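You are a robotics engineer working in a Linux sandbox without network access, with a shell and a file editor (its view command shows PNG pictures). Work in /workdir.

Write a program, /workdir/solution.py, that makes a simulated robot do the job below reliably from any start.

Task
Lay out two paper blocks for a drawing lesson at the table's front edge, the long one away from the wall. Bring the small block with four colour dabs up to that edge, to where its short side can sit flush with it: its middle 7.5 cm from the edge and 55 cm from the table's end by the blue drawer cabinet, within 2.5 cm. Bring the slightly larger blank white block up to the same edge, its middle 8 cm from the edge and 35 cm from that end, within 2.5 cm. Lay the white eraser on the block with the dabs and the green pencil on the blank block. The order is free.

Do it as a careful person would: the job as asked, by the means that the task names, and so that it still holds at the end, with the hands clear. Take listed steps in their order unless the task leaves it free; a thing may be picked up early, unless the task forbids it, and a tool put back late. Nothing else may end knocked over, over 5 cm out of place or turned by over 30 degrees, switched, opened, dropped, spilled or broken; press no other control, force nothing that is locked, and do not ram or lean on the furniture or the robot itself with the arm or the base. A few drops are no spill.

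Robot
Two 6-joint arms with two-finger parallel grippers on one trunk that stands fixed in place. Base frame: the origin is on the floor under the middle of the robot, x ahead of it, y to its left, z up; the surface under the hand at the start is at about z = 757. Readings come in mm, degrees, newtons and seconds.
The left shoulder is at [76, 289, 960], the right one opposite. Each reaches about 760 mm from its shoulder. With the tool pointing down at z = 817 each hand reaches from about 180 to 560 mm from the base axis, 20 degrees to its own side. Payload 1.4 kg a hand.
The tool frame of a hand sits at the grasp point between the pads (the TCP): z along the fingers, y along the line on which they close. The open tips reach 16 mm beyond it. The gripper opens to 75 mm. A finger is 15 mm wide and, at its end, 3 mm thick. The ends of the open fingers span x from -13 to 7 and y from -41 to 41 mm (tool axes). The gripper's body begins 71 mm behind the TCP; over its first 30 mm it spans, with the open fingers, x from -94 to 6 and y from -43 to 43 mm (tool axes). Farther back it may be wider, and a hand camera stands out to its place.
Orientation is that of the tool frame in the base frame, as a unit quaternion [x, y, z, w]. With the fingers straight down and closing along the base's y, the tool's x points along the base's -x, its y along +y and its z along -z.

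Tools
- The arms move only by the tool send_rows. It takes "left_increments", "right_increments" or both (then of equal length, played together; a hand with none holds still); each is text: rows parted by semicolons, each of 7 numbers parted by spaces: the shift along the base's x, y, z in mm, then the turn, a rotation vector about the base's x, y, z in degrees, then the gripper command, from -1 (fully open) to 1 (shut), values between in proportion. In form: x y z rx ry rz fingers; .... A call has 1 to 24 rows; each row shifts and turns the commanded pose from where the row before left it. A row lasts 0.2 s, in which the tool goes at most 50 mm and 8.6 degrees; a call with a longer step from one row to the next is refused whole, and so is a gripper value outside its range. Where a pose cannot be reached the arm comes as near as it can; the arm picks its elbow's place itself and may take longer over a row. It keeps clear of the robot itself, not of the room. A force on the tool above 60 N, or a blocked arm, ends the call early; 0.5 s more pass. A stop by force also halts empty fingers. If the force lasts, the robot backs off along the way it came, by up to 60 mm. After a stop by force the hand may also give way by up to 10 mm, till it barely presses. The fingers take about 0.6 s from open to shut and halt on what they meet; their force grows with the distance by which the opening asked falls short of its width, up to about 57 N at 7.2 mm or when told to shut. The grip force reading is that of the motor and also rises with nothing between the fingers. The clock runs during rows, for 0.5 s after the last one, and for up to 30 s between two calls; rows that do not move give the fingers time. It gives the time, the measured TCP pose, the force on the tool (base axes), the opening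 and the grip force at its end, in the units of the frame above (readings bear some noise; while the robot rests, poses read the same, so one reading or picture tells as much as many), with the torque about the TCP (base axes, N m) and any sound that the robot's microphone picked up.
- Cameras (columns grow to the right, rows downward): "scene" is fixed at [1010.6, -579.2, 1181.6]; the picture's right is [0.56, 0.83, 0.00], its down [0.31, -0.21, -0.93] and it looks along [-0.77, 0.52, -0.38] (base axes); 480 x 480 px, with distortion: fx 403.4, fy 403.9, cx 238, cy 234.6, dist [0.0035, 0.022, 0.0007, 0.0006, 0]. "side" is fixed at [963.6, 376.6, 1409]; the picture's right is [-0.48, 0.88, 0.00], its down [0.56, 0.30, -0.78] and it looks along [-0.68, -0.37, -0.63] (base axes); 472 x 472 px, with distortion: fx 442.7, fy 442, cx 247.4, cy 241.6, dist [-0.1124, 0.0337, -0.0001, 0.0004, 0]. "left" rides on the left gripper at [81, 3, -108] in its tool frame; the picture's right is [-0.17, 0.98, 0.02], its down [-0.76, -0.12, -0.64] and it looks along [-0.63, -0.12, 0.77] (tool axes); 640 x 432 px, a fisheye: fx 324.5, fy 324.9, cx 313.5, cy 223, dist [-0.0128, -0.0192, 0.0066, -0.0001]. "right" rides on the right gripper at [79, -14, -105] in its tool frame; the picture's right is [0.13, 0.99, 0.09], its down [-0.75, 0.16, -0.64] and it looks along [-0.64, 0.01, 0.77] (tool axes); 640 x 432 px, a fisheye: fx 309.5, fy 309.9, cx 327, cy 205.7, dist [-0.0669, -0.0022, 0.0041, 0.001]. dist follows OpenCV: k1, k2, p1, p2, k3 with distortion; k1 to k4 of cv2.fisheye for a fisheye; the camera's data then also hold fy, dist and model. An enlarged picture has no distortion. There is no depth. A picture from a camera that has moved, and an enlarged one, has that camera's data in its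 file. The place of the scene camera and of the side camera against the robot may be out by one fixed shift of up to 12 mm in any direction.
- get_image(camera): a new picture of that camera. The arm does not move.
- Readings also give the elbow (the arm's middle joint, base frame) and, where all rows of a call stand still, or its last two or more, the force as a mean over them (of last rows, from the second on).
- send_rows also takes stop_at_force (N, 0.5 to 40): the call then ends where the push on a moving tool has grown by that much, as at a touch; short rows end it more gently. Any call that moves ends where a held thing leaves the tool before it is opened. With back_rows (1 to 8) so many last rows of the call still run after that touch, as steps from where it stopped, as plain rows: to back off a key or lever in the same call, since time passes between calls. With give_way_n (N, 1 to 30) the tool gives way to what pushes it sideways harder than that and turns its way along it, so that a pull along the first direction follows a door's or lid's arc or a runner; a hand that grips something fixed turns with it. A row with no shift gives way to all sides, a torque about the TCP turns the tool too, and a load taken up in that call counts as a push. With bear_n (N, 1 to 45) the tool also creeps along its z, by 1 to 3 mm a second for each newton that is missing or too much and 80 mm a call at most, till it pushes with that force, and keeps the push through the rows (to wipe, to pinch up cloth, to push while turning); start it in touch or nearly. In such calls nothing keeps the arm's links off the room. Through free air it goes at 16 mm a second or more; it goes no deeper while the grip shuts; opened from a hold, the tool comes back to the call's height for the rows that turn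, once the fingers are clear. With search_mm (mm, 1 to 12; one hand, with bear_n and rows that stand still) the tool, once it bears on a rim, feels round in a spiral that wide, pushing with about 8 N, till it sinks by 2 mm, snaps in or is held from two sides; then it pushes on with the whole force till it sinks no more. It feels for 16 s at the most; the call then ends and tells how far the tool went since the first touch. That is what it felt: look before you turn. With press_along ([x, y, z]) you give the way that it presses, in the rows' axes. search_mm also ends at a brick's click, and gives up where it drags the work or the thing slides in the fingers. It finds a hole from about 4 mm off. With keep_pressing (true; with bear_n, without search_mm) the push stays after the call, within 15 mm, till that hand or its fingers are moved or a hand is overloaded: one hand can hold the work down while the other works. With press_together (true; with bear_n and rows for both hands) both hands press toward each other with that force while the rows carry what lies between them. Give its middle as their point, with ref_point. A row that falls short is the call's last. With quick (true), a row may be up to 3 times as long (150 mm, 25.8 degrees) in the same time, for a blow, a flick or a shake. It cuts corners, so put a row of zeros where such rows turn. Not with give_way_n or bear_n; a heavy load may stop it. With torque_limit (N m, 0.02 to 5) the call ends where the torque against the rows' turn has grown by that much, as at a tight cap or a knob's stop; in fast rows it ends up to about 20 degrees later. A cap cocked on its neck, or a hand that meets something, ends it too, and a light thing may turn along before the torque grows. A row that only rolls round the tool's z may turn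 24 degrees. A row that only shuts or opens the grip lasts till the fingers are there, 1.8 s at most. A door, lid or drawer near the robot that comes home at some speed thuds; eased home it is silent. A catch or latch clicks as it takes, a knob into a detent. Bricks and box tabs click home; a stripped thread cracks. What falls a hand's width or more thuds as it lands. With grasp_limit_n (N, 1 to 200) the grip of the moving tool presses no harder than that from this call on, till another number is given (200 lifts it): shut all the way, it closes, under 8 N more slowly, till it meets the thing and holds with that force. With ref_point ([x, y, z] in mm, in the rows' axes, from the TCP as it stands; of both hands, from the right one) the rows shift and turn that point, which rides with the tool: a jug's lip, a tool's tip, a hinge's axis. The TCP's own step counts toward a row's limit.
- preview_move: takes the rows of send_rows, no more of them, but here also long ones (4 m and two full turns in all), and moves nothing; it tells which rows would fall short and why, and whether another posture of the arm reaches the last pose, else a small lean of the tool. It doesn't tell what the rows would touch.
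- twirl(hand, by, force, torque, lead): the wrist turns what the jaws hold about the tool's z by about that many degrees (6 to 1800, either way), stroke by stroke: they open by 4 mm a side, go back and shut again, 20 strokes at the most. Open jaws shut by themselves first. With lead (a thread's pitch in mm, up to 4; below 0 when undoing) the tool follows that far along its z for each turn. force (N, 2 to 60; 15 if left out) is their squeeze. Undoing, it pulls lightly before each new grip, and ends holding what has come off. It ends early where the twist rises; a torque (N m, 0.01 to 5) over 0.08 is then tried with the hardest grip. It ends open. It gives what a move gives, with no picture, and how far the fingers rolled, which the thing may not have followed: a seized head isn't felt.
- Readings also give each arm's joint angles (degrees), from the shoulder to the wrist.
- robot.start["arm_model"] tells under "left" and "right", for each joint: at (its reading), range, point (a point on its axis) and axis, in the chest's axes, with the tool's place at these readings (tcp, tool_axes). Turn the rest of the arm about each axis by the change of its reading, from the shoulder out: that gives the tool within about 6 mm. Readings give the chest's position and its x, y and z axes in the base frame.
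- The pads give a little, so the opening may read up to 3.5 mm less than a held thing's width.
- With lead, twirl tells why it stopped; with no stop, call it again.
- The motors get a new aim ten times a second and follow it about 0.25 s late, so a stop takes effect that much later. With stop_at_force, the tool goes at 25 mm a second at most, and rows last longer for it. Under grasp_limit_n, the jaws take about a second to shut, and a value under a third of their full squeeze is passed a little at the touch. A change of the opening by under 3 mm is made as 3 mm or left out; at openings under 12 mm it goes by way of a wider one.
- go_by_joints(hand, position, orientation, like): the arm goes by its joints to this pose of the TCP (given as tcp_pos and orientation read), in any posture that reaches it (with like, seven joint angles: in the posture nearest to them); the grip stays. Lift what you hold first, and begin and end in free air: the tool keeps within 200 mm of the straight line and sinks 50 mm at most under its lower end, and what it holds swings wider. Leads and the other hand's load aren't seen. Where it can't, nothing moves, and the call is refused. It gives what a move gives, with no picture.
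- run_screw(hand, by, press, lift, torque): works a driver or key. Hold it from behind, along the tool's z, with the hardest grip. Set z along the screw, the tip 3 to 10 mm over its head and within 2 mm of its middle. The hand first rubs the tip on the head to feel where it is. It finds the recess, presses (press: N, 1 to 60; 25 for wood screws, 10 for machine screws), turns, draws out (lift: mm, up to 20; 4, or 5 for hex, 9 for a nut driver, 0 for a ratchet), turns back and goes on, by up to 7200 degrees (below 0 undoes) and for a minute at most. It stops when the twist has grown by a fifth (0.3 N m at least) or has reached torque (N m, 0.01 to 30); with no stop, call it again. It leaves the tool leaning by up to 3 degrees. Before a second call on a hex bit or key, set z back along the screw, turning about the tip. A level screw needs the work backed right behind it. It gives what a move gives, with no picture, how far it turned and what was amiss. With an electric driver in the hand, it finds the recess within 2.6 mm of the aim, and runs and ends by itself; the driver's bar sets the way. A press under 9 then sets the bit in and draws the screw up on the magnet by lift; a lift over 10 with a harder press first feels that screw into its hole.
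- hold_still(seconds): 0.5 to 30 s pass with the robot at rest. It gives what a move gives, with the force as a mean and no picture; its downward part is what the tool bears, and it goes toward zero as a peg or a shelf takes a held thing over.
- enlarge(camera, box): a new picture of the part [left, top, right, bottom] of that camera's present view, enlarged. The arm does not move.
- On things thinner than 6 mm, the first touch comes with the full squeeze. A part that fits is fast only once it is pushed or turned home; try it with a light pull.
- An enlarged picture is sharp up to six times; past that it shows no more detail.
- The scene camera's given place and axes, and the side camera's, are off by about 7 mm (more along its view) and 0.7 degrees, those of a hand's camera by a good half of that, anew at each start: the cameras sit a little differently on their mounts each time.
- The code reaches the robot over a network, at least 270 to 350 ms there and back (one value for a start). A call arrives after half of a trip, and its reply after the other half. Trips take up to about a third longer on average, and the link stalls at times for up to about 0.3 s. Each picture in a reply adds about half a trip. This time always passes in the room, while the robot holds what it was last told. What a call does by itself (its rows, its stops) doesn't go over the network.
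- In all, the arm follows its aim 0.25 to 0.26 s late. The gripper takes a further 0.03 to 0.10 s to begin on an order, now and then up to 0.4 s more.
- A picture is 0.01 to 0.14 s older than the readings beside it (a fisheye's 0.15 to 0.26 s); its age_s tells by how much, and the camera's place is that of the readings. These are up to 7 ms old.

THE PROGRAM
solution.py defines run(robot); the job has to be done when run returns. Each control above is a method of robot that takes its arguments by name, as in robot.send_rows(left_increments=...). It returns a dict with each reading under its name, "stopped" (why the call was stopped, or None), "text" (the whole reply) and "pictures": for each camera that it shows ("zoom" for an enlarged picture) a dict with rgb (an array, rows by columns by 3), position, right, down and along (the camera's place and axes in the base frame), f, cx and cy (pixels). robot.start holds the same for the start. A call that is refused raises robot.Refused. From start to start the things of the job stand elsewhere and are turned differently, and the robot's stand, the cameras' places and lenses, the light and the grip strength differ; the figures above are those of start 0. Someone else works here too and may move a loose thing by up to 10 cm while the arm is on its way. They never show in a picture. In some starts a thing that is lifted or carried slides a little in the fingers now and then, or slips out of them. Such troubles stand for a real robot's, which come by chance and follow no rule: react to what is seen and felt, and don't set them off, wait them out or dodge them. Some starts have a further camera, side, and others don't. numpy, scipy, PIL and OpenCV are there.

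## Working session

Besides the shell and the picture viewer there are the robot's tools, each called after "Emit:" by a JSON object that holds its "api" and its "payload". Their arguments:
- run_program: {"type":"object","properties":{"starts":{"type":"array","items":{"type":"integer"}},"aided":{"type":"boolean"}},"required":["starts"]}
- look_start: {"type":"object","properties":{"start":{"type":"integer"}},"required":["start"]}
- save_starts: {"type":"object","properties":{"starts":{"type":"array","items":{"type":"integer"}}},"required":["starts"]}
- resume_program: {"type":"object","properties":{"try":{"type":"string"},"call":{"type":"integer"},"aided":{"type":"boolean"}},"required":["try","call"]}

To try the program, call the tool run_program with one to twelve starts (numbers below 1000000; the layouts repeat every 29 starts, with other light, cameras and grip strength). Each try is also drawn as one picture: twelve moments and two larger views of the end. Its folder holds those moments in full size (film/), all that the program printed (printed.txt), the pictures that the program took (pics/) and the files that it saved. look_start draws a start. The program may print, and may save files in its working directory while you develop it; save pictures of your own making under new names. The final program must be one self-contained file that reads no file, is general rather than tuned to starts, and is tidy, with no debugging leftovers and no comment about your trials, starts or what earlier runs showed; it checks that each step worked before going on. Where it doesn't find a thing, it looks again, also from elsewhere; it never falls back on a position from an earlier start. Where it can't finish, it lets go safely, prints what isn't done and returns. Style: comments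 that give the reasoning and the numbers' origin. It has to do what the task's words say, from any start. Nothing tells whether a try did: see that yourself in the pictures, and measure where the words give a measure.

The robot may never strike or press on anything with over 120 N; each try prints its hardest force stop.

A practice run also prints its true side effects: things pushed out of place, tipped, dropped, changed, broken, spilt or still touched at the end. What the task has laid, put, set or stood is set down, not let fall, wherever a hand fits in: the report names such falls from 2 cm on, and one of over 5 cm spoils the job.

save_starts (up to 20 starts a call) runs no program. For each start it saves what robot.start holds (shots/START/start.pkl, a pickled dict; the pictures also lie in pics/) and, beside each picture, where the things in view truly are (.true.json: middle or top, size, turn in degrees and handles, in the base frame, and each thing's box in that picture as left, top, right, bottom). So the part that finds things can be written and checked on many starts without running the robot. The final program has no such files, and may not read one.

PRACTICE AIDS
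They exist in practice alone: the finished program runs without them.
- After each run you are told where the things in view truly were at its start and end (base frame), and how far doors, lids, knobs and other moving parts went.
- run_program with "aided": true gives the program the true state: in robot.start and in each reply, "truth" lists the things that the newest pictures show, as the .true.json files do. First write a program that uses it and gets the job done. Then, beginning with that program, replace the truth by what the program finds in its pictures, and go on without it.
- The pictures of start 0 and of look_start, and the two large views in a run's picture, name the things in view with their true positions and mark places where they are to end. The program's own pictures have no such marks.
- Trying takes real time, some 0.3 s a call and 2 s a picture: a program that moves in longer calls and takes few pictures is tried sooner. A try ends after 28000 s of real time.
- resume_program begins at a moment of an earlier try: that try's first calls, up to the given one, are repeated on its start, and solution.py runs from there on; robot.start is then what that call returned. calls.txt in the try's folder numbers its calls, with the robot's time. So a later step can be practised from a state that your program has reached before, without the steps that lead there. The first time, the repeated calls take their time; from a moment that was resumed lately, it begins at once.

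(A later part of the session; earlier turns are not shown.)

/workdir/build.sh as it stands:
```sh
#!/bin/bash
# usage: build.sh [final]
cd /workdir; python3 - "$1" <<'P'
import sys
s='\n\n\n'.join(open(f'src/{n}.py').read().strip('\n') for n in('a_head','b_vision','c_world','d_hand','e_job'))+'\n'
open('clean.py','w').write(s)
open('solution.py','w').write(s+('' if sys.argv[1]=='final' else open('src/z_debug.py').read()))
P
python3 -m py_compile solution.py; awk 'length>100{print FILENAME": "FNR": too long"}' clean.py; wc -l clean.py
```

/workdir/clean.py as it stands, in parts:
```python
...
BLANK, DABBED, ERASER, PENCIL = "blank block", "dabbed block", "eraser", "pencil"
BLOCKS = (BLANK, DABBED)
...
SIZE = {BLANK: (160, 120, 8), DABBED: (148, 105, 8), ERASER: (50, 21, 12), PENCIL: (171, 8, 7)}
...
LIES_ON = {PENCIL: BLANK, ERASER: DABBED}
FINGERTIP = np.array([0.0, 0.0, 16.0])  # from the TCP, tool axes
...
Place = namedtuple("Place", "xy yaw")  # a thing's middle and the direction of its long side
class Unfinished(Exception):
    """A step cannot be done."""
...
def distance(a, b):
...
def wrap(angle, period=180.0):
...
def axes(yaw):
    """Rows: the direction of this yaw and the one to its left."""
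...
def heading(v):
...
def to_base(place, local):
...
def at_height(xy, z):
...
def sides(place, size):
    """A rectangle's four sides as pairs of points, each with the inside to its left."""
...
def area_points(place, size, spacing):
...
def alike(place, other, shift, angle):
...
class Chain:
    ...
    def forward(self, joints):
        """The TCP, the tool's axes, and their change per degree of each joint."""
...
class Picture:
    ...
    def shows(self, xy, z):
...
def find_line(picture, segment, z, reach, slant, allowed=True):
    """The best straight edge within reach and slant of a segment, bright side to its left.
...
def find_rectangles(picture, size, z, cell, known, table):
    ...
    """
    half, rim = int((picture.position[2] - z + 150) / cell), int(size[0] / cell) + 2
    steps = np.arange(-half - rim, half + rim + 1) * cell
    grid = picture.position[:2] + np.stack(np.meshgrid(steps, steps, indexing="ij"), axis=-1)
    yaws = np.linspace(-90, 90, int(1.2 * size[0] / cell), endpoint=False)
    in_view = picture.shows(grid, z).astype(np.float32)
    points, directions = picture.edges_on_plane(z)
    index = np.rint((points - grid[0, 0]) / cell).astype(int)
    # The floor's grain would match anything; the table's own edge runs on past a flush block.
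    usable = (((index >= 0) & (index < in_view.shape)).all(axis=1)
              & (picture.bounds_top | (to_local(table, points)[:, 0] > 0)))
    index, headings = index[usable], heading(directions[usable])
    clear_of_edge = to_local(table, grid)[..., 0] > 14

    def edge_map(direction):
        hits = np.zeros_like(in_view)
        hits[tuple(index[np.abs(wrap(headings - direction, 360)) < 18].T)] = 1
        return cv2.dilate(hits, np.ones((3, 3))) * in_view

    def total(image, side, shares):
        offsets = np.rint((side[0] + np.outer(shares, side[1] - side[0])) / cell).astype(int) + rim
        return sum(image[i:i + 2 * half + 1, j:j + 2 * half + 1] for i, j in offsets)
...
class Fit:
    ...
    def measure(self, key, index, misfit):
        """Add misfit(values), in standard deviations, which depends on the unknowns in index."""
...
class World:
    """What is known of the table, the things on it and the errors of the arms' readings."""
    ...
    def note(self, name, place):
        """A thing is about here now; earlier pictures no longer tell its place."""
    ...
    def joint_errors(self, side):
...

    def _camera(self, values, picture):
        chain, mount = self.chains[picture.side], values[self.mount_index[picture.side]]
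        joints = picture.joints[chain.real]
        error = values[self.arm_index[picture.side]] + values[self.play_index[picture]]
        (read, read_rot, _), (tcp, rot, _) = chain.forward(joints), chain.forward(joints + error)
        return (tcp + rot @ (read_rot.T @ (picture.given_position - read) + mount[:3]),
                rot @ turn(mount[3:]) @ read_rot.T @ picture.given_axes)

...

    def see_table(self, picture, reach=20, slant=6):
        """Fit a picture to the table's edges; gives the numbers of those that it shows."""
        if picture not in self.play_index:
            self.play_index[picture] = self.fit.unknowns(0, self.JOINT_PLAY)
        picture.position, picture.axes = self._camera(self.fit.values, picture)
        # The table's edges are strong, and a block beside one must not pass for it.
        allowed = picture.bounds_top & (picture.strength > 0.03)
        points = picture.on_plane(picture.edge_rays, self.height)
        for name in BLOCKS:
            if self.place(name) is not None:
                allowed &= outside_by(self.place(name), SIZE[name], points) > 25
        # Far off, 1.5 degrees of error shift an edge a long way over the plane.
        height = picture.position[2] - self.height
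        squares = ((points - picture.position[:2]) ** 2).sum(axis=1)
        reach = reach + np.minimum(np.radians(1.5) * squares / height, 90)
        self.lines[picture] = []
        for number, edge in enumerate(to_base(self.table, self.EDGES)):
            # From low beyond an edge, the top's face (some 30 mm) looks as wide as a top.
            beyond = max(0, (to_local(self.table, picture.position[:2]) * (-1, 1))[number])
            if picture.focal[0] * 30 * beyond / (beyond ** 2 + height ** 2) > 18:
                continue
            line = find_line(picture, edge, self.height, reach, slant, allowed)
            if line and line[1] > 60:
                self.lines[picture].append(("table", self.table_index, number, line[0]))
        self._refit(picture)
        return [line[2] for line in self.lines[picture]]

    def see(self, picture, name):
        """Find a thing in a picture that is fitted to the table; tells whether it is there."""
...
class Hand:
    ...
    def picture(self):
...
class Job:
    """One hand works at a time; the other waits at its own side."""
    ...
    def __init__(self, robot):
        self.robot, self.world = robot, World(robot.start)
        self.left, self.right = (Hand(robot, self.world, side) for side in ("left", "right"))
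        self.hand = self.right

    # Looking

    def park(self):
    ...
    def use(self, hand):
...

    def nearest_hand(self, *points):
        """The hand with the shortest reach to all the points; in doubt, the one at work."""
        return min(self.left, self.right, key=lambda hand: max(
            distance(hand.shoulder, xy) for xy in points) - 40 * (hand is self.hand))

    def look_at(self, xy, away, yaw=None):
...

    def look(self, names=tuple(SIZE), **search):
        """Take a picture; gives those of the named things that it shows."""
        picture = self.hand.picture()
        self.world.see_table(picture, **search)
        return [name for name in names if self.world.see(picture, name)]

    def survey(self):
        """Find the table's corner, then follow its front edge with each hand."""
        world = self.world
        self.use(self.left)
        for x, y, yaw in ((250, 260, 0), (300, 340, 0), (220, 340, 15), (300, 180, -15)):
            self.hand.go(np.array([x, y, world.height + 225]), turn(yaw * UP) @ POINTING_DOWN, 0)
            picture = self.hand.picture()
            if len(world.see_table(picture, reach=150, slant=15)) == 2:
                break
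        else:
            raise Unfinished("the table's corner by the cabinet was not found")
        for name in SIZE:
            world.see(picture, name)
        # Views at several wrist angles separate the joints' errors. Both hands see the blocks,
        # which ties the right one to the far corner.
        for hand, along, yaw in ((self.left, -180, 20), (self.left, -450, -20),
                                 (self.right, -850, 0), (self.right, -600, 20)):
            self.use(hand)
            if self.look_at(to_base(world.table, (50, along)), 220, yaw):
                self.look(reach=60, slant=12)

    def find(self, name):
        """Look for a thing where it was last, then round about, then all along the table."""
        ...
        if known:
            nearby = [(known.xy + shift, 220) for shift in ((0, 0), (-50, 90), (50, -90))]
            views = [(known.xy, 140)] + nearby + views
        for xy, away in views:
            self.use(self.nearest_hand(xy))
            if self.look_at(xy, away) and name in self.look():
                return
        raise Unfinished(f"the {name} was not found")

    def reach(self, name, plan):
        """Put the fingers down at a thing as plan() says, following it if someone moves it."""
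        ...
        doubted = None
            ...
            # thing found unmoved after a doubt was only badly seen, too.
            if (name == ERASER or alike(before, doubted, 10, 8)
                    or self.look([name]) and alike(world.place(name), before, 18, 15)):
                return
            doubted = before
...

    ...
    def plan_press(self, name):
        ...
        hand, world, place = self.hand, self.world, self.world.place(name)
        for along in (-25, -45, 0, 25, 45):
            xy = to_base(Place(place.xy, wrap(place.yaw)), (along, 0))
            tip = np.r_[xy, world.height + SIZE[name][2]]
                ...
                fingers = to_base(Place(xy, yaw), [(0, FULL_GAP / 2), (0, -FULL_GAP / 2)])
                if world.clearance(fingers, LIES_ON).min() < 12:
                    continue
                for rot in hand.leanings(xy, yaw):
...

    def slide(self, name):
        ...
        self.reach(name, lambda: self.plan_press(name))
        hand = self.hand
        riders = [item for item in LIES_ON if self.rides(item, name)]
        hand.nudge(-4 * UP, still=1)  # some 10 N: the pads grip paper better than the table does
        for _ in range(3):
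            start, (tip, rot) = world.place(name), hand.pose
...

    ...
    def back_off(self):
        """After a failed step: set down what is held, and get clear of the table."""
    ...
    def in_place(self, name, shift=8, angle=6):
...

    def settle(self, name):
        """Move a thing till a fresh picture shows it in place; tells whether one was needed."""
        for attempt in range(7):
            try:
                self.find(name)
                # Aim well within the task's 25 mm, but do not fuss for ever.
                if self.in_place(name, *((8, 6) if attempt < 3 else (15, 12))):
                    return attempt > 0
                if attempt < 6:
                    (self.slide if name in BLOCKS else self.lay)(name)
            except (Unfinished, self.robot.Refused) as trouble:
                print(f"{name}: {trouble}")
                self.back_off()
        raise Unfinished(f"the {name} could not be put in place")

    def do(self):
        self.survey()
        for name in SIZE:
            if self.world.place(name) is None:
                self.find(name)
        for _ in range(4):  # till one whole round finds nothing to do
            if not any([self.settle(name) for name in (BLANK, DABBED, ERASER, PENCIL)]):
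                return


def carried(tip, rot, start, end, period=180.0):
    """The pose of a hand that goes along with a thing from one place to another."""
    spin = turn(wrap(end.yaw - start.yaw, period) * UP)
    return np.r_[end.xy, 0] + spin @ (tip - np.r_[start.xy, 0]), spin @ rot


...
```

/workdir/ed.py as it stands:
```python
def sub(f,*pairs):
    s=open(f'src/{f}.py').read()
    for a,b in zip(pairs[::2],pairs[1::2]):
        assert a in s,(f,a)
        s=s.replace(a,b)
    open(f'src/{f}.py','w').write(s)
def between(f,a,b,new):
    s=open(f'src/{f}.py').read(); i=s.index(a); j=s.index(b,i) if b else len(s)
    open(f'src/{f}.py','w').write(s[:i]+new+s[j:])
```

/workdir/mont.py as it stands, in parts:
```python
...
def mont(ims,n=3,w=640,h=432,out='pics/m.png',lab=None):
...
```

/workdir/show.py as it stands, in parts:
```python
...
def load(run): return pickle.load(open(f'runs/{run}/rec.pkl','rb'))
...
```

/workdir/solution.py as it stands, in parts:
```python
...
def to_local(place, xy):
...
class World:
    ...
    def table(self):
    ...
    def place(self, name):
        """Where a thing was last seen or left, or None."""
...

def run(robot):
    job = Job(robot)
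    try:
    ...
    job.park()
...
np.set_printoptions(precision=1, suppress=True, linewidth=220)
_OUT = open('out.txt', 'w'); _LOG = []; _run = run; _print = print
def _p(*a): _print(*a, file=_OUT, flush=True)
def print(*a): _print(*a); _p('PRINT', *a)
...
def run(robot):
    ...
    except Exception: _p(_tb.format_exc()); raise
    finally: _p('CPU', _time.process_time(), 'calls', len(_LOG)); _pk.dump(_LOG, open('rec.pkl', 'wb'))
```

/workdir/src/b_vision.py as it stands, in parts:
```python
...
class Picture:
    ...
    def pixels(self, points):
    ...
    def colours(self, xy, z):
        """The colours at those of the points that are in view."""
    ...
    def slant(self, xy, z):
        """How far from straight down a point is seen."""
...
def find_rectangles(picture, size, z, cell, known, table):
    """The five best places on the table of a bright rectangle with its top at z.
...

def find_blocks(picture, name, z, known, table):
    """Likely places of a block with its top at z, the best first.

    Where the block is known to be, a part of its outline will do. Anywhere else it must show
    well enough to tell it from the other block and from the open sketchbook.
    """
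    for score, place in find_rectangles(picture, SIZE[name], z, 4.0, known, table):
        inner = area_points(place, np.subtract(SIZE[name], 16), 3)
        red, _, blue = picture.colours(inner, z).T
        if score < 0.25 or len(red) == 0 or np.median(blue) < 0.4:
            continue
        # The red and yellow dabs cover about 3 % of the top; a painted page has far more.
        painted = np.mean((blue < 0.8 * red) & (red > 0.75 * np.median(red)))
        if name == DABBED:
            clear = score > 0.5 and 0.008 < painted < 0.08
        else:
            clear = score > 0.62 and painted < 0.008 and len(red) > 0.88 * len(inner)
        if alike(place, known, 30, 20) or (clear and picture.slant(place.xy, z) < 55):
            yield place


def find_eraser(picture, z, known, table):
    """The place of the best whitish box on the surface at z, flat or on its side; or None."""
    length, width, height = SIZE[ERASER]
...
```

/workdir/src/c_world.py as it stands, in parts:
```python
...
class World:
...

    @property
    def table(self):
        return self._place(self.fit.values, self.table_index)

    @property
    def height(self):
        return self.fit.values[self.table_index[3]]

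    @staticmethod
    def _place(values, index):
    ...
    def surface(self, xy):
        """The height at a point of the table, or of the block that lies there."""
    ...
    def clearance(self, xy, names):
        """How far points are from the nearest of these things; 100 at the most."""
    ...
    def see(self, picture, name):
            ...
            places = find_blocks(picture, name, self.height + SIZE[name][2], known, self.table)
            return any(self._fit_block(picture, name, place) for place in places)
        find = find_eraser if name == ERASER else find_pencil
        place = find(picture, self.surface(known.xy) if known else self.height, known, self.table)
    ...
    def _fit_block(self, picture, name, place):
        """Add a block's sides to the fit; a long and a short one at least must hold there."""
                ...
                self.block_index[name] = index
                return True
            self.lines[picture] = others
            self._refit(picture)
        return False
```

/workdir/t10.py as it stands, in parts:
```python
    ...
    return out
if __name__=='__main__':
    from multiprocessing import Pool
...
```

View /workdir/pics/m.png

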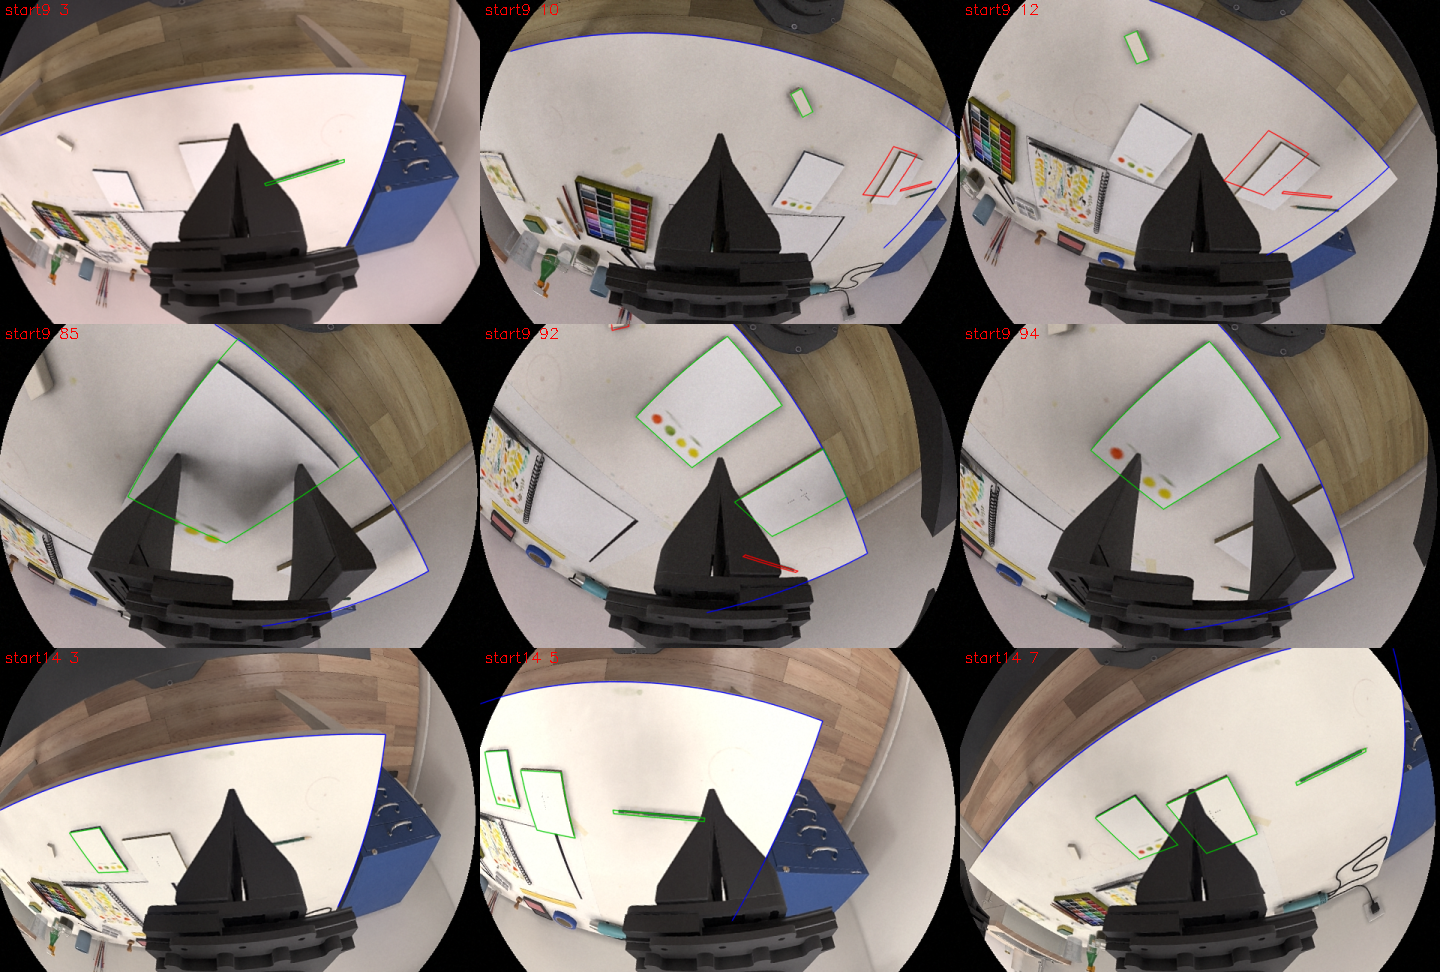

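```bash
cd /workdir && export OMP_NUM_THREADS=1 OPENBLAS_NUM_THREADS=1 && python3 - <<'E'
from ed import *
sub('z_debug',"_LOG = []; _run","_LOG = []; _OPS = []; _IN = [0]; _run",
"def run(robot):\n", '''def _op(n, conv):
    g = getattr(World, n, None)
    if g is None: return
    def f(s, *a, **k):
        top = not _IN[0]; e = [n, len(_LOG) - 1, conv(s, a), k] if top else None
        _IN[0] += 1
        try: r = g(s, *a, **k)
        finally: _IN[0] -= 1
        if top: _OPS.append(e + [(r, _loc(s, s.place(a[1]))) if n == 'see' else r])
        return r
    setattr(World, n, f)
def _loc(s, p): return p and (to_local(s.table, p.xy), p.yaw - s.table.yaw)
_op('see_table', lambda s, a: a[1:]); _op('see', lambda s, a: a[1:]); _op('note', lambda s, a: (a[0], _loc(s, a[1]))); _op('feel', lambda s, a: a)
def run(robot):
''', "_pk.dump(_LOG, open('rec.pkl', 'wb'))", "_pk.dump(_LOG, open('rec.pkl', 'wb')); _pk.dump(_OPS, open('ops.pkl', 'wb'))")
E
./build.sh
cat > fake.py <<'E'
import sys,pickle,os,shutil,tempfile
run=sys.argv[1]; L=pickle.load(open(f'/workdir/runs/{run}/rec.pkl','rb')); d=tempfile.mkdtemp(); os.chdir(d); sys.path.insert(0,'/workdir')
import solution as S
class R:
    start=L[0][2]; i=0
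    class Refused(Exception): pass
    def __getattr__(s,n):
        def f(**k):
            s.i+=1; assert L[s.i][0]==n; return L[s.i][2]
        return f
r=R(); S.run(r); print(run,r.i,len(L)); shutil.copy('ops.pkl',f'/workdir/runs/{run}/ops.pkl'); shutil.rmtree(d)
E
time (for s in 5 9 14 16 24 25; do python3 fake.py 007_start$s; done); df -h /workdir | tail -1; du -sh runs/007_start5
```

```text
1104 clean.py
007_start5 189 190
007_start9 309 310
007_start14 189 190
blank block: the blank block is not where it was seen
007_start16 220 221
007_start24 185 186
007_start25 217 218
/dev/vda        252G  2.6G   79G   4% /
38M	runs/007_start5
real	3m3.815s
user	3m2.301s
sys	0m1.712s
```

```bash
cd /workdir && export OMP_NUM_THREADS=1 OPENBLAS_NUM_THREADS=1 && cat > ro.py <<'E'
"""ro.py verbose run[:upto] ... : replay the recorded world operations with the present code"""
import sys,pickle,glob,numpy as np
import clean as S, show
np.set_printoptions(precision=1,suppress=True,linewidth=200)
def replay(run,upto=1e9,v=0,hook=None,kw=None):
    L=show.load(run); O=pickle.load(open(f'runs/{run}/ops.pkl','rb')); W=S.World(L[0][2]); P={}
    for n,i,a,k,r in O:
        if i>upto: break
        if n in('see','see_table') and i not in P: P[i]=show.picture(L,i)
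        if n=='see_table':
            if 'reach' in k:
                k=dict(doubt=4,shift=150) if k['reach']==150 else dict(doubt=4,shift=60)
                W.see_table(P[i],**k)
            e=W.see_table(P[i],*a,**k)
            if v or e!=r: print(run,i,'edges',r,'->',e,W.table.xy,'%.1f %.1f'%(W.table.yaw,W.height),W.joint_errors(P[i].side))
        elif n=='note': W.note(a[0],S.Place(S.to_base(W.table,a[1][0]),a[1][1]+W.table.yaw))
        elif n=='feel': W.feel(*a)
        else:
            if hook: hook(W,P[i],i,a[0])
            ok=W.see(P[i],a[0]); p=W.place(a[0]); p=p and (S.to_local(W.table,p.xy),p.yaw-W.table.yaw)
            if (v and ok) or ok!=r[0] or ok and S.distance(p[0],r[1][0])>7: print(run,i,a[0],r[0] and r[1][0],'->',ok and p[0])
    return W,P,L
if __name__=='__main__':
    for a in sys.argv[2:]:
        a,_,u=a.partition(':')
        for d in sorted(glob.glob('runs/'+a)): replay(d[5:],int(u or 1e9),int(sys.argv[1]))
E
python3 - <<'E'
from ed import *
sub('c_world','''    def see_table(self, picture, reach=20, slant=6):
        """Fit a picture to the table's edges; gives the numbers of those that it shows."""
''','''    def see_table(self, picture, shift=20, doubt=1.5):
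        """Fit a picture to the table's edges; gives the numbers of those that it shows.

        They are sought as far off as this shift and a camera turned by doubt would put them.
        """
''','''        # Far off, 1.5 degrees of error shift an edge a long way over the plane.
''','','''        reach = reach + np.minimum(np.radians(1.5) * squares / height, 90)
''','''        reach = shift + np.radians(doubt) * np.minimum(squares / height, 3500)
''','find_line(picture, edge, self.height, reach, slant, allowed)','find_line(picture, edge, self.height, reach, 4 * doubt, allowed)',
'''    def _camera(self, values, picture):''','''    def feel(self, side, joints, z, thickness):
        """Add to the fit that fingertips, read at z, rest this high above the table."""
        chain, index = self.chains[side], np.r_[self.table_index[3], self.arm_index[side]]

        def tip_height(errors):
            tcp, rot, _ = chain.forward(joints + errors)
            return (tcp + rot @ FINGERTIP)[2]

        offset = z - tip_height(0) - thickness
        self.fit.measure(object(), index, lambda values: (  # play and bending make some 2.5 mm
            tip_height(values[index[1:]]) + offset - values[index[:1]]) / 2.5)

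    def _camera(self, values, picture):''')
sub('b_vision','''    # The floor's grain would match anything; the table's own edge runs on past a flush block.
    usable = (((index >= 0) & (index < in_view.shape)).all(axis=1)
              & (picture.bounds_top | (to_local(table, points)[:, 0] > 0)))
    index, headings = index[usable], heading(directions[usable])
    clear_of_edge = to_local(table, grid)[..., 0] > 14
''','''    (inward, along), headings = to_local(table, points).T, heading(directions)
    # The floor's grain would match anything. The table's own edge may stand for a flush block's
    # side and run on past it, but not where a true side shows just behind it.
    behind = ((inward > 9) & (inward < 40) & (picture.strength > 0.03)
              & (np.abs(wrap(headings - table.yaw + 90, 360)) < 18))
    usable = (((index >= 0) & (index < in_view.shape)).all(axis=1)
              & (picture.bounds_top | (inward > 0))
              & ((inward > 5) | ~np.isin(along // 5, along[behind] // 5)))
    index, headings = index[usable], headings[usable]
    clear_of_edge = to_local(table, grid)[..., 0] > 14
''')
E
./build.sh; time python3 ro.py 0 007_start9:140 007_start14:70 007_start5:14 007_start16:14 007_start24:14 007_start25:20
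```

```text
1123 clean.py
007_start9 10 edges [0] -> [0, 1] [346.2 526.5] -3.6 755.1 [-0.1  0.5  0.3  3.2  2.1  0.6]
007_start9 10 blank block False -> [ 191.6 -368.8]
007_start9 10 dabbed block False -> [ 244.7 -638.8]
007_start9 10 eraser [  76.  -706.3] -> [  73.5 -719.3]
007_start9 12 edges [0] -> [0, 1] [344.7 525.9] -3.7 757.2 [-1.4  0.9  0.6  3.5  2.1 -0.6]
007_start9 12 blank block False -> [ 192.4 -369.9]
007_start9 12 dabbed block False -> [ 245.3 -642.8]
007_start9 12 eraser [  75.7 -699.5] -> [  73.1 -722.3]
007_start9 12 pencil False -> [ 216.6 -187.8]
007_start9 51 eraser [  73.7 -717.4] -> False
007_start9 54 edges [] -> [1] [346.5 523.9] -4.0 758.7 [-1.8  0.9  0.7  3.9  1.9 -0.7]
007_start9 54 blank block False -> [  80.6 -350.1]
007_start9 54 dabbed block [ 253.3 -621.8] -> [ 246.6 -644.6]
007_start9 54 pencil False -> [ 215. -189.]
007_start9 56 dabbed block [ 247.7 -628.5] -> [ 247.1 -645.5]
007_start9 58 dabbed block [ 247.5 -628.4] -> [ 247.1 -645.6]
007_start9 67 dabbed block [ 247.7 -628.8] -> [ 247.2 -645.8]
007_start9 85 dabbed block [  72.6 -553. ] -> [  89.9 -560. ]
007_start9 105 dabbed block [  74.9 -551.6] -> [  90.4 -559.6]
007_start9 111 dabbed block [  74.8 -550.4] -> [  90.6 -558.6]
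007_start9 116 dabbed block [  90.5 -551.9] -> [  91.3 -559. ]
007_start9 118 dabbed block [  90.2 -551.9] -> [  91.2 -558.9]
007_start9 129 dabbed block [  74.9 -550.8] -> [  91.1 -558.9]
007_start9 135 dabbed block [  75. -553.] -> [  91.  -559.3]
007_start14 45 blank block [  75.7 -370.6] -> False
real	1m0.374s
user	0m59.564s
sys	0m0.867s
```

```bash
cd /workdir && export OMP_NUM_THREADS=1 OPENBLAS_NUM_THREADS=1 && grep -v '^     [lr] t' runs/007_start16/out.txt | sed -n 1,70p | cut -c1-120 | grep -v 'pencil\|eraser'
```

```text
PARK [] call 1
   PIC 3 left edges [0, 1] table (333 500 -2.4) 760.4 dq [-0.  -0.  -0.  -0.5  0.5  0.3]
      saw dabbed block (478 20 -3.7) table (182 -488 -0.2) 3
   PIC 5 left edges [0, 1] table (322 520 -2.9) 763.3 dq [0.  0.1 0.1 0.8 2.2 0.8]
      saw blank block (545 218 -21.9) table (238 -293 -19.2) 4
      saw dabbed block (479 23 -3.0) table (182 -488 -0.2) 3
   PIC 7 left edges [0, 1] table (317 521 -2.2) 762.5 dq [ 0.1 -0.1  0.1  1.3  2.5  1.7]
      saw blank block (545 218 -21.3) table (238 -293 -19.1) 4
      saw dabbed block (482 23 -2.3) table (183 -489 -0.1) 3
PARK [] call 8
   PIC 10 right edges [0, 1] table (321 517 -2.8) 762.3 dq [ 0.4 -0.  -0.1 -0.6 -0.5 -2.1]
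      saw dabbed block (480 18 -2.9) table (183 -489 -0.1) 4
   PIC 12 right edges [0, 1] table (321 515 -2.9) 763.8 dq [ 0.5  0.1  0.2 -0.8 -0.3 -2.1]
      saw blank block (545 211 -21.7) table (239 -293 -19.0) 3
      saw dabbed block (480 18 -2.9) table (183 -490 -0.1) 3
FIND [blank block] call 13
PARK [] call 13
   PIC 15 left edges [1] table (321 516 -2.8) 763.1 dq [ 0.6  0.1 -0.   1.3  2.5  1.7]
      saw blank block (546 212 -21.8) table (239 -294 -19.0) 4
      saw dabbed block (481 17 -2.9) table (183 -491 -0.0) 4
SLIDE [blank block] call 16
   PIC 17 left edges [1] table (322 517 -2.8) 762.7 dq [ 0.5  0.1 -0.   1.4  2.5  1.6]
      saw blank block (546 212 -21.8) table (240 -294 -19.0) 4
TOUCH [[523.2 221.2 770.3] ] call 18
  TOUCHED [ 1.8  0.2 -7. ] lean 3
   PIC 29 left edges [1] table (321 518 -2.8) 762.3 dq [ 0.5  0.1 -0.   1.4  2.6  1.7]
RISE [] call 30
   PIC 35 left edges [1] table (321 518 -2.8) 762.3 dq [ 0.5  0.1 -0.   1.4  2.6  1.7]
PRINT blank block: the blank block is not where it was seen
BACK_OFF [] call 36
FIND [blank block] call 36
   PIC 37 left edges [1] table (321 518 -2.8) 762.3 dq [ 0.5  0.1 -0.   1.4  2.6  1.7]
      saw dabbed block (481 17 -2.9) table (184 -492 -0.1) 4
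   PIC 39 left edges [1] table (322 517 -2.8) 762.3 dq [ 0.5  0.1 -0.1  1.4  2.6  1.7]
      saw dabbed block (481 17 -2.9) table (183 -492 -0.1) 4
   PIC 41 left edges [1] table (322 518 -2.8) 762.4 dq [ 0.5  0.1 -0.1  1.5  2.6  1.7]
      saw dabbed block (481 18 -2.9) table (184 -492 -0.0) 2
   PIC 43 left edges [1] table (322 518 -2.8) 762.4 dq [ 0.5  0.1 -0.1  1.5  2.6  1.7]
      saw blank block (634 186 -21.8) table (329 -316 -19.0) 4
      saw dabbed block (481 17 -2.9) table (183 -492 -0.0) 4
SLIDE [blank block] call 44
   PIC 45 left edges [1] table (322 518 -2.8) 762.6 dq [ 0.5  0.1 -0.1  1.6  2.6  1.7]
      saw blank block (634 186 -21.9) table (328 -316 -19.1) 4
TOUCH [[610.9 195.1 770.5] ] call 46
  TOUCHED [2.3 0.1 3.6] lean 21
   PIC 54 left edges [1] table (322 518 -2.8) 762.5 dq [ 0.5  0.1 -0.1  1.5  2.7  1.7]
      saw blank block (635 186 -22.0) table (329 -317 -19.1) 4
  ROUTE [(315 -319 -20.9) (301 -320 -19.8) (288 -322 -18.8) (274 -324 -17.7) (260 -326 -16.6) (246 -328 -15.6) (232 -330
   PIC 76 left edges [1] table (322 518 -2.8) 761.3 dq [0.6 0.2 0.1 1.2 2.7 1.7]
      saw blank block (389 166 -4.0) table (85 -348 -1.2) 3
  ROUTE [(82 -349 -3.4) (80 -350 -2.8)]
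   PIC 81 left edges [1] table (322 518 -2.8) 762.3 dq [0.6 0.1 0.1 1.4 2.8 1.7]
      saw blank block (385 165 -3.0) table (80 -350 -0.2) 3
RISE [] call 82
FIND [blank block] call 86
   PIC 87 left edges [0, 1] table (321 518 -2.8) 762.6 dq [0.6 0.1 0.1 1.4 2.8 1.7]
      saw blank block (386 166 -2.5) table (81 -347 0.4) 4
      saw dabbed block (481 17 -3.1) table (183 -492 -0.1) 3
FIND [dabbed block] call 88
   PIC 89 left edges [0] table (323 518 -2.9) 763.1 dq [0.6 0.1 0.  1.4 2.8 1.6]
```

```bash
cd /workdir && export OMP_NUM_THREADS=1 OPENBLAS_NUM_THREADS=1 && cat > cand.py <<'E'
"""cand.py run name pics"""
import sys,numpy as np,cv2,ro,mont,clean as S,show
run,nm,ids=sys.argv[1],[n for n in S.SIZE if n[0]==sys.argv[2]][0],list(map(int,sys.argv[3].split(',')))
I=[];L=show.load(run)
def hook(W,P,i,name):
    if i not in ids or name!=nm: return
    k=W.place(nm); z=(W.height if nm in S.BLOCKS or not k else W.surface(k.xy))+S.SIZE[nm][2]; im=L[i][2]['pictures'][P.side]['rgb'][...,::-1].copy()
    u=P.pixels(P.position+P.edge_rays@P.axes.T*100).round().astype(int).clip(0,(639,431)); im[u[:,1],u[:,0]]=(255,0,255)
    print(i,'known',k and (k.xy,round(k.yaw)))
    for j,(s,p) in enumerate(S.find_rectangles(P,S.SIZE[nm],z,4. if nm in S.BLOCKS else 2.,k,W.table)[:3]):
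        inner=S.area_points(p,np.subtract(S.SIZE[nm],16),3)
        print('   %.2f'%s,p.xy,'%.0f'%p.yaw,'vis %.2f slant %.0f'%(P.shows(inner,z).mean(),P.slant(p.xy,z)))
        for e in S.sides(p,S.SIZE[nm]): cv2.polylines(im,[np.int32(P.pixels(S.at_height(np.linspace(*e,30),z)))],False,[(0,200,0),(0,160,255),(255,100,0)][j],1)
    I.append(im)
ro.replay(run,max(ids),0,hook); mont.mont(I,min(2,len(I)),640,432,lab=list(map(str,ids)))
E
python3 cand.py 007_start16 b 35,37,39,41
```

```text
35 known (array([546.4, 211.9]), -22)
   0.52 [634.6 188.1] -22 vis 0.96 slant 49
   0.43 [678.6 -63.9] 79 vis 0.32 slant 66
   0.30 [466.6  -7.9] 86 vis 0.96 slant 56
37 known (array([546.4, 211.9]), -22)
   0.66 [633.2 186. ] -22 vis 0.52 slant 42
   0.32 [485.2  10. ] -4 vis 1.00 slant 46
   0.23 [325.2  50. ] -4 vis 0.21 slant 43
39 known (array([546.6, 211.8]), -22)
   0.72 [636.9 184.4] -22 vis 0.86 slant 39
   0.29 [484.9  16.4] -4 vis 1.00 slant 39
   0.15 [324.9  52.4] -4 vis 0.38 slant 35
41 known (array([546.5, 212. ]), -22)
   0.41 [635.  186.1] -22 vis 0.96 slant 43
   0.29 [467.   -9.9] 86 vis 1.00 slant 47
   0.15 [347.  526.1] 22 vis 0.14 slant 34
```

View /workdir/pics/m.png

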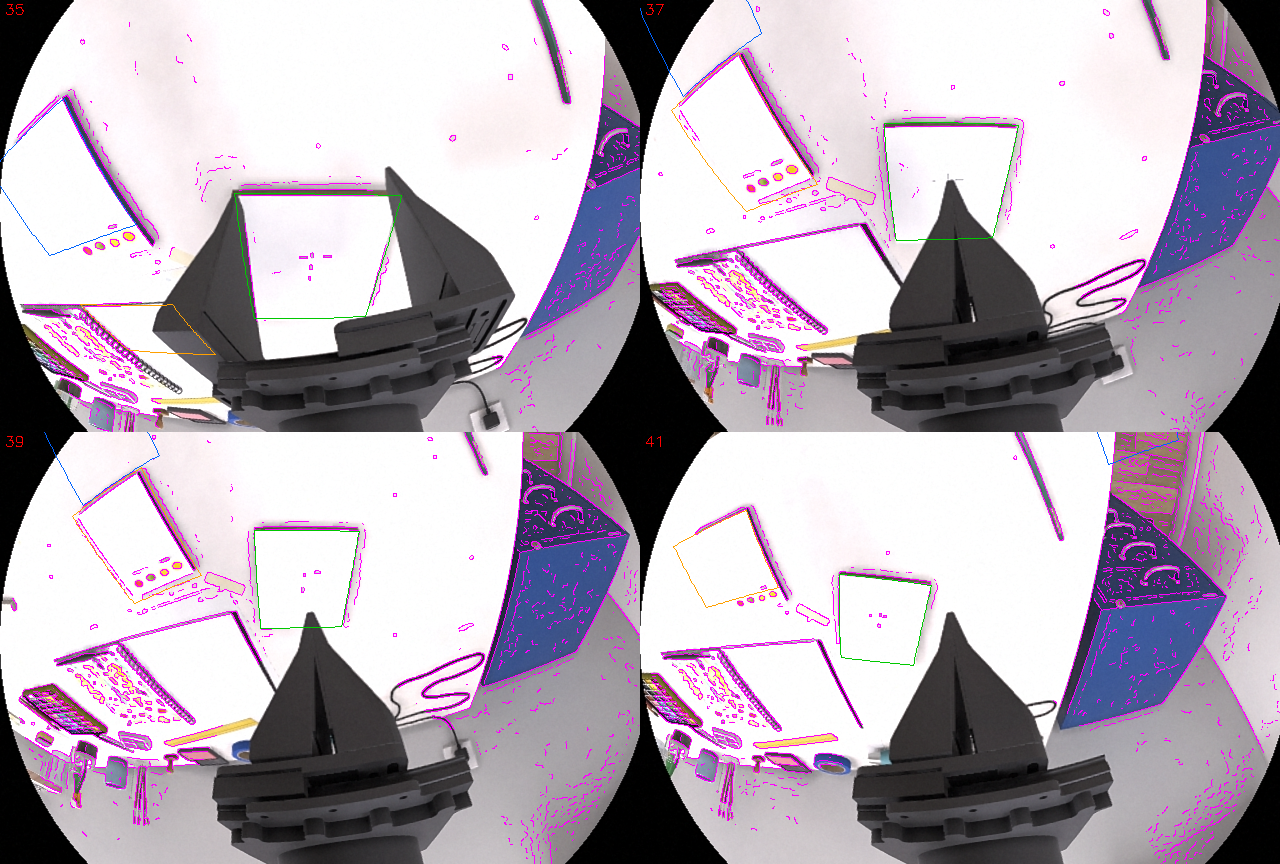

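```bash
cd /workdir && export OMP_NUM_THREADS=1 OPENBLAS_NUM_THREADS=1 && python3 - <<'E'
from ed import *
between('b_vision','def find_blocks','def find_eraser','''def find_blocks(picture, name, z, known, table):
    """Likely places of a block with its top at z, the best first.

    Where the block is known to be, a part of its outline will do. The farther from there, the
    better it must show, to tell it from the other block and from the open sketchbook.
    """
    for score, place in find_rectangles(picture, SIZE[name], z, 4.0, known, table):
        inner = area_points(place, np.subtract(SIZE[name], 16), 3)
        red, _, blue = picture.colours(inner, z).T
        if score < 0.25 or len(red) == 0 or np.median(blue) < 0.4:
            continue
        # The red and yellow dabs cover about 3 % of the top; a painted page has far more.
        painted = np.mean((blue < 0.8 * red) & (red > 0.75 * np.median(red)))
        nearby = alike(place, known, 130, 35)  # someone may have moved it by 10 cm
        if name == DABBED:
            clear = 0.008 < painted < 0.08 and score > (0.4 if nearby else 0.5)
        else:
            clear = painted < 0.008 and score * len(red) / len(inner) > (0.4 if nearby else 0.58)
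        if alike(place, known, 30, 20) or (clear and picture.slant(place.xy, z) < 55):
            yield place


''')
sub('c_world','''            return any(self._fit_block(picture, name, place) for place in places)
''','''            # With its dabs hidden, the small block might pass for the blank one.
            return any(self._fit_block(picture, name, place) for place in places
                       if name == DABBED or self.clearance(place.xy, [DABBED]) > 0)
''')
sub('d_hand','''    @property
    def pose(self):
        joints = np.array(self.reading[f"{self.side}_joint angles"])[self.chain.real]
        model, model_rot, _ = self.chain.forward(joints)
        true, true_rot, _ = self.chain.forward(joints + self.world.joint_errors(self.side))
''','''    @property
    def joints(self):
        return np.array(self.reading[f"{self.side}_joint angles"])[self.chain.real]

    @property
    def pose(self):
        model, model_rot, _ = self.chain.forward(self.joints)
        true, true_rot, _ = self.chain.forward(self.joints + self.world.joint_errors(self.side))
''')
sub('e_job','''    def look(self, names=tuple(SIZE), **search):
        """Take a picture; gives those of the named things that it shows."""
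        picture = self.hand.picture()
        self.world.see_table(picture, **search)
''','''    def look(self, names=(DABBED, BLANK, ERASER, PENCIL), rough=False):
        """Take a picture; gives those of the named things that it shows."""
        picture = self.hand.picture()
        if rough:  # this arm's errors are not known yet
            self.world.see_table(picture, 60, 5)
            self.world.see_table(picture, 40, 4)
        self.world.see_table(picture)
''','see_table(picture, reach=150, slant=15)','see_table(picture, 150, 4)','self.look(reach=60, slant=12)','self.look(rough=True)',
'''        for name in SIZE:
            world.see(picture, name)
''','',
'''    def nearest_hand(self, *points):
        """The hand with the shortest reach to all the points; in doubt, the one at work."""
        return min(self.left, self.right, key=lambda hand: max(
            distance(hand.shoulder, xy) for xy in points) - 40 * (hand is self.hand))
''','''    def nearest_hand(self, *points, bonus=0):
        """The hand with the shortest reach to all the points; the one at work has a bonus."""
        return min(self.left, self.right, key=lambda hand: max(
            distance(hand.shoulder, xy) for xy in points) - bonus * (hand is self.hand))
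''','self.use(self.nearest_hand(xy))','self.use(self.nearest_hand(xy, bonus=40))',
'''            nearby = [(known.xy + shift, 220) for shift in ((0, 0), (-50, 90), (50, -90))]
            views = [(known.xy, 140)] + nearby + views
''','''            shifts = ((0, 0), (90, 0), (-30, 90), (-30, -90))
            views = [(known.xy, 140)] + [(known.xy + shift, 220) for shift in shifts] + views
''','''            if (name == ERASER or alike(before, doubted, 10, 8)
                    or self.look([name]) and alike(world.place(name), before, 18, 15)):
''','''            leeway = 18 if name == PENCIL else 9
            if (name == ERASER or alike(before, doubted, 10, 8)
                    or self.look([name]) and alike(world.place(name), before, leeway, 15)):
''','''        for along in (-25, -45, 0, 25, 45):
''','''        for along in (-25, -45, 0, -60, 25, 45):
''','''                if world.clearance(fingers, LIES_ON).min() < 12:
''','''                if (world.clearance(fingers, LIES_ON).min() < 12
                        or world.clearance(fingers, [name]).max() > -6):
''','''        hand = self.hand
        riders =''','''        hand = self.hand
        tcp, rot = hand.read_pose
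        world.feel(hand.side, hand.joints, (tcp + rot @ FINGERTIP)[2], SIZE[name][2])
        riders =''')
between('e_job','    def settle(self, name):','def carried(','''    def settle(self, name):
        """Move a thing till a fresh picture shows it in place; tells whether it already was."""
        for attempt in range(7):
            try:
                if not self.find(name):
                    break
                # Aim well within the task's 25 mm, but do not fuss for ever.
                if self.in_place(name, *((8, 6) if self.moves[name] < 3 else (15, 12))):
                    self.undone.discard(name)
                    return attempt == 0
                if attempt < 6:
                    self.moves[name] += 1
                    (self.slide if name in BLOCKS else self.lay)(name)
            except self.troubles as trouble:
                print(f"{name}: {trouble}")
                self.back_off()
        self.undone.add(name)
        return False

    def do(self):
        self.survey()
        for name in SIZE:  # any of them may be in a block's way
            if self.world.place(name) is None:
                self.find(name)
        for _ in range(4):  # till one whole round finds nothing to do
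            if all([self.settle(name) for name in SIZE if LIES_ON.get(name) not in self.undone]):
                return


''')
sub('e_job','''                return
        raise Unfinished(f"the {name} was not found")
''','''                return True
        print(f"The {name} was not found.")
        return False
''','''        self.hand = self.right
''','''        self.hand = self.right
        self.troubles = (Unfinished, robot.Refused)
        self.undone, self.moves = set(SIZE), dict.fromkeys(SIZE, 0)
''','self.robot, self.world = robot, World(robot.start)','self.world = World(robot.start)')
between('e_job','def run(robot):',None,'''def run(robot):
    job = Job(robot)
    for step in (job.do, job.back_off, job.park):
        try:
            step()
        except job.troubles as trouble:
            print(trouble)
    if job.undone:
        print("Not done: " + ", ".join(f"the {name} is not in place" for name in job.undone))
''')
E
sed -i "s/if 'reach' in k:/if 'reach' in k:  # old logs/" ro.py; ./build.sh; cat runs/007_start5/printed.txt | head; ls runs/007_start5
```

```text
1142 clean.py
calls.txt
film
film.png
ops.pkl
out.txt
pics
printed.txt
rec.pkl
solution.py
```

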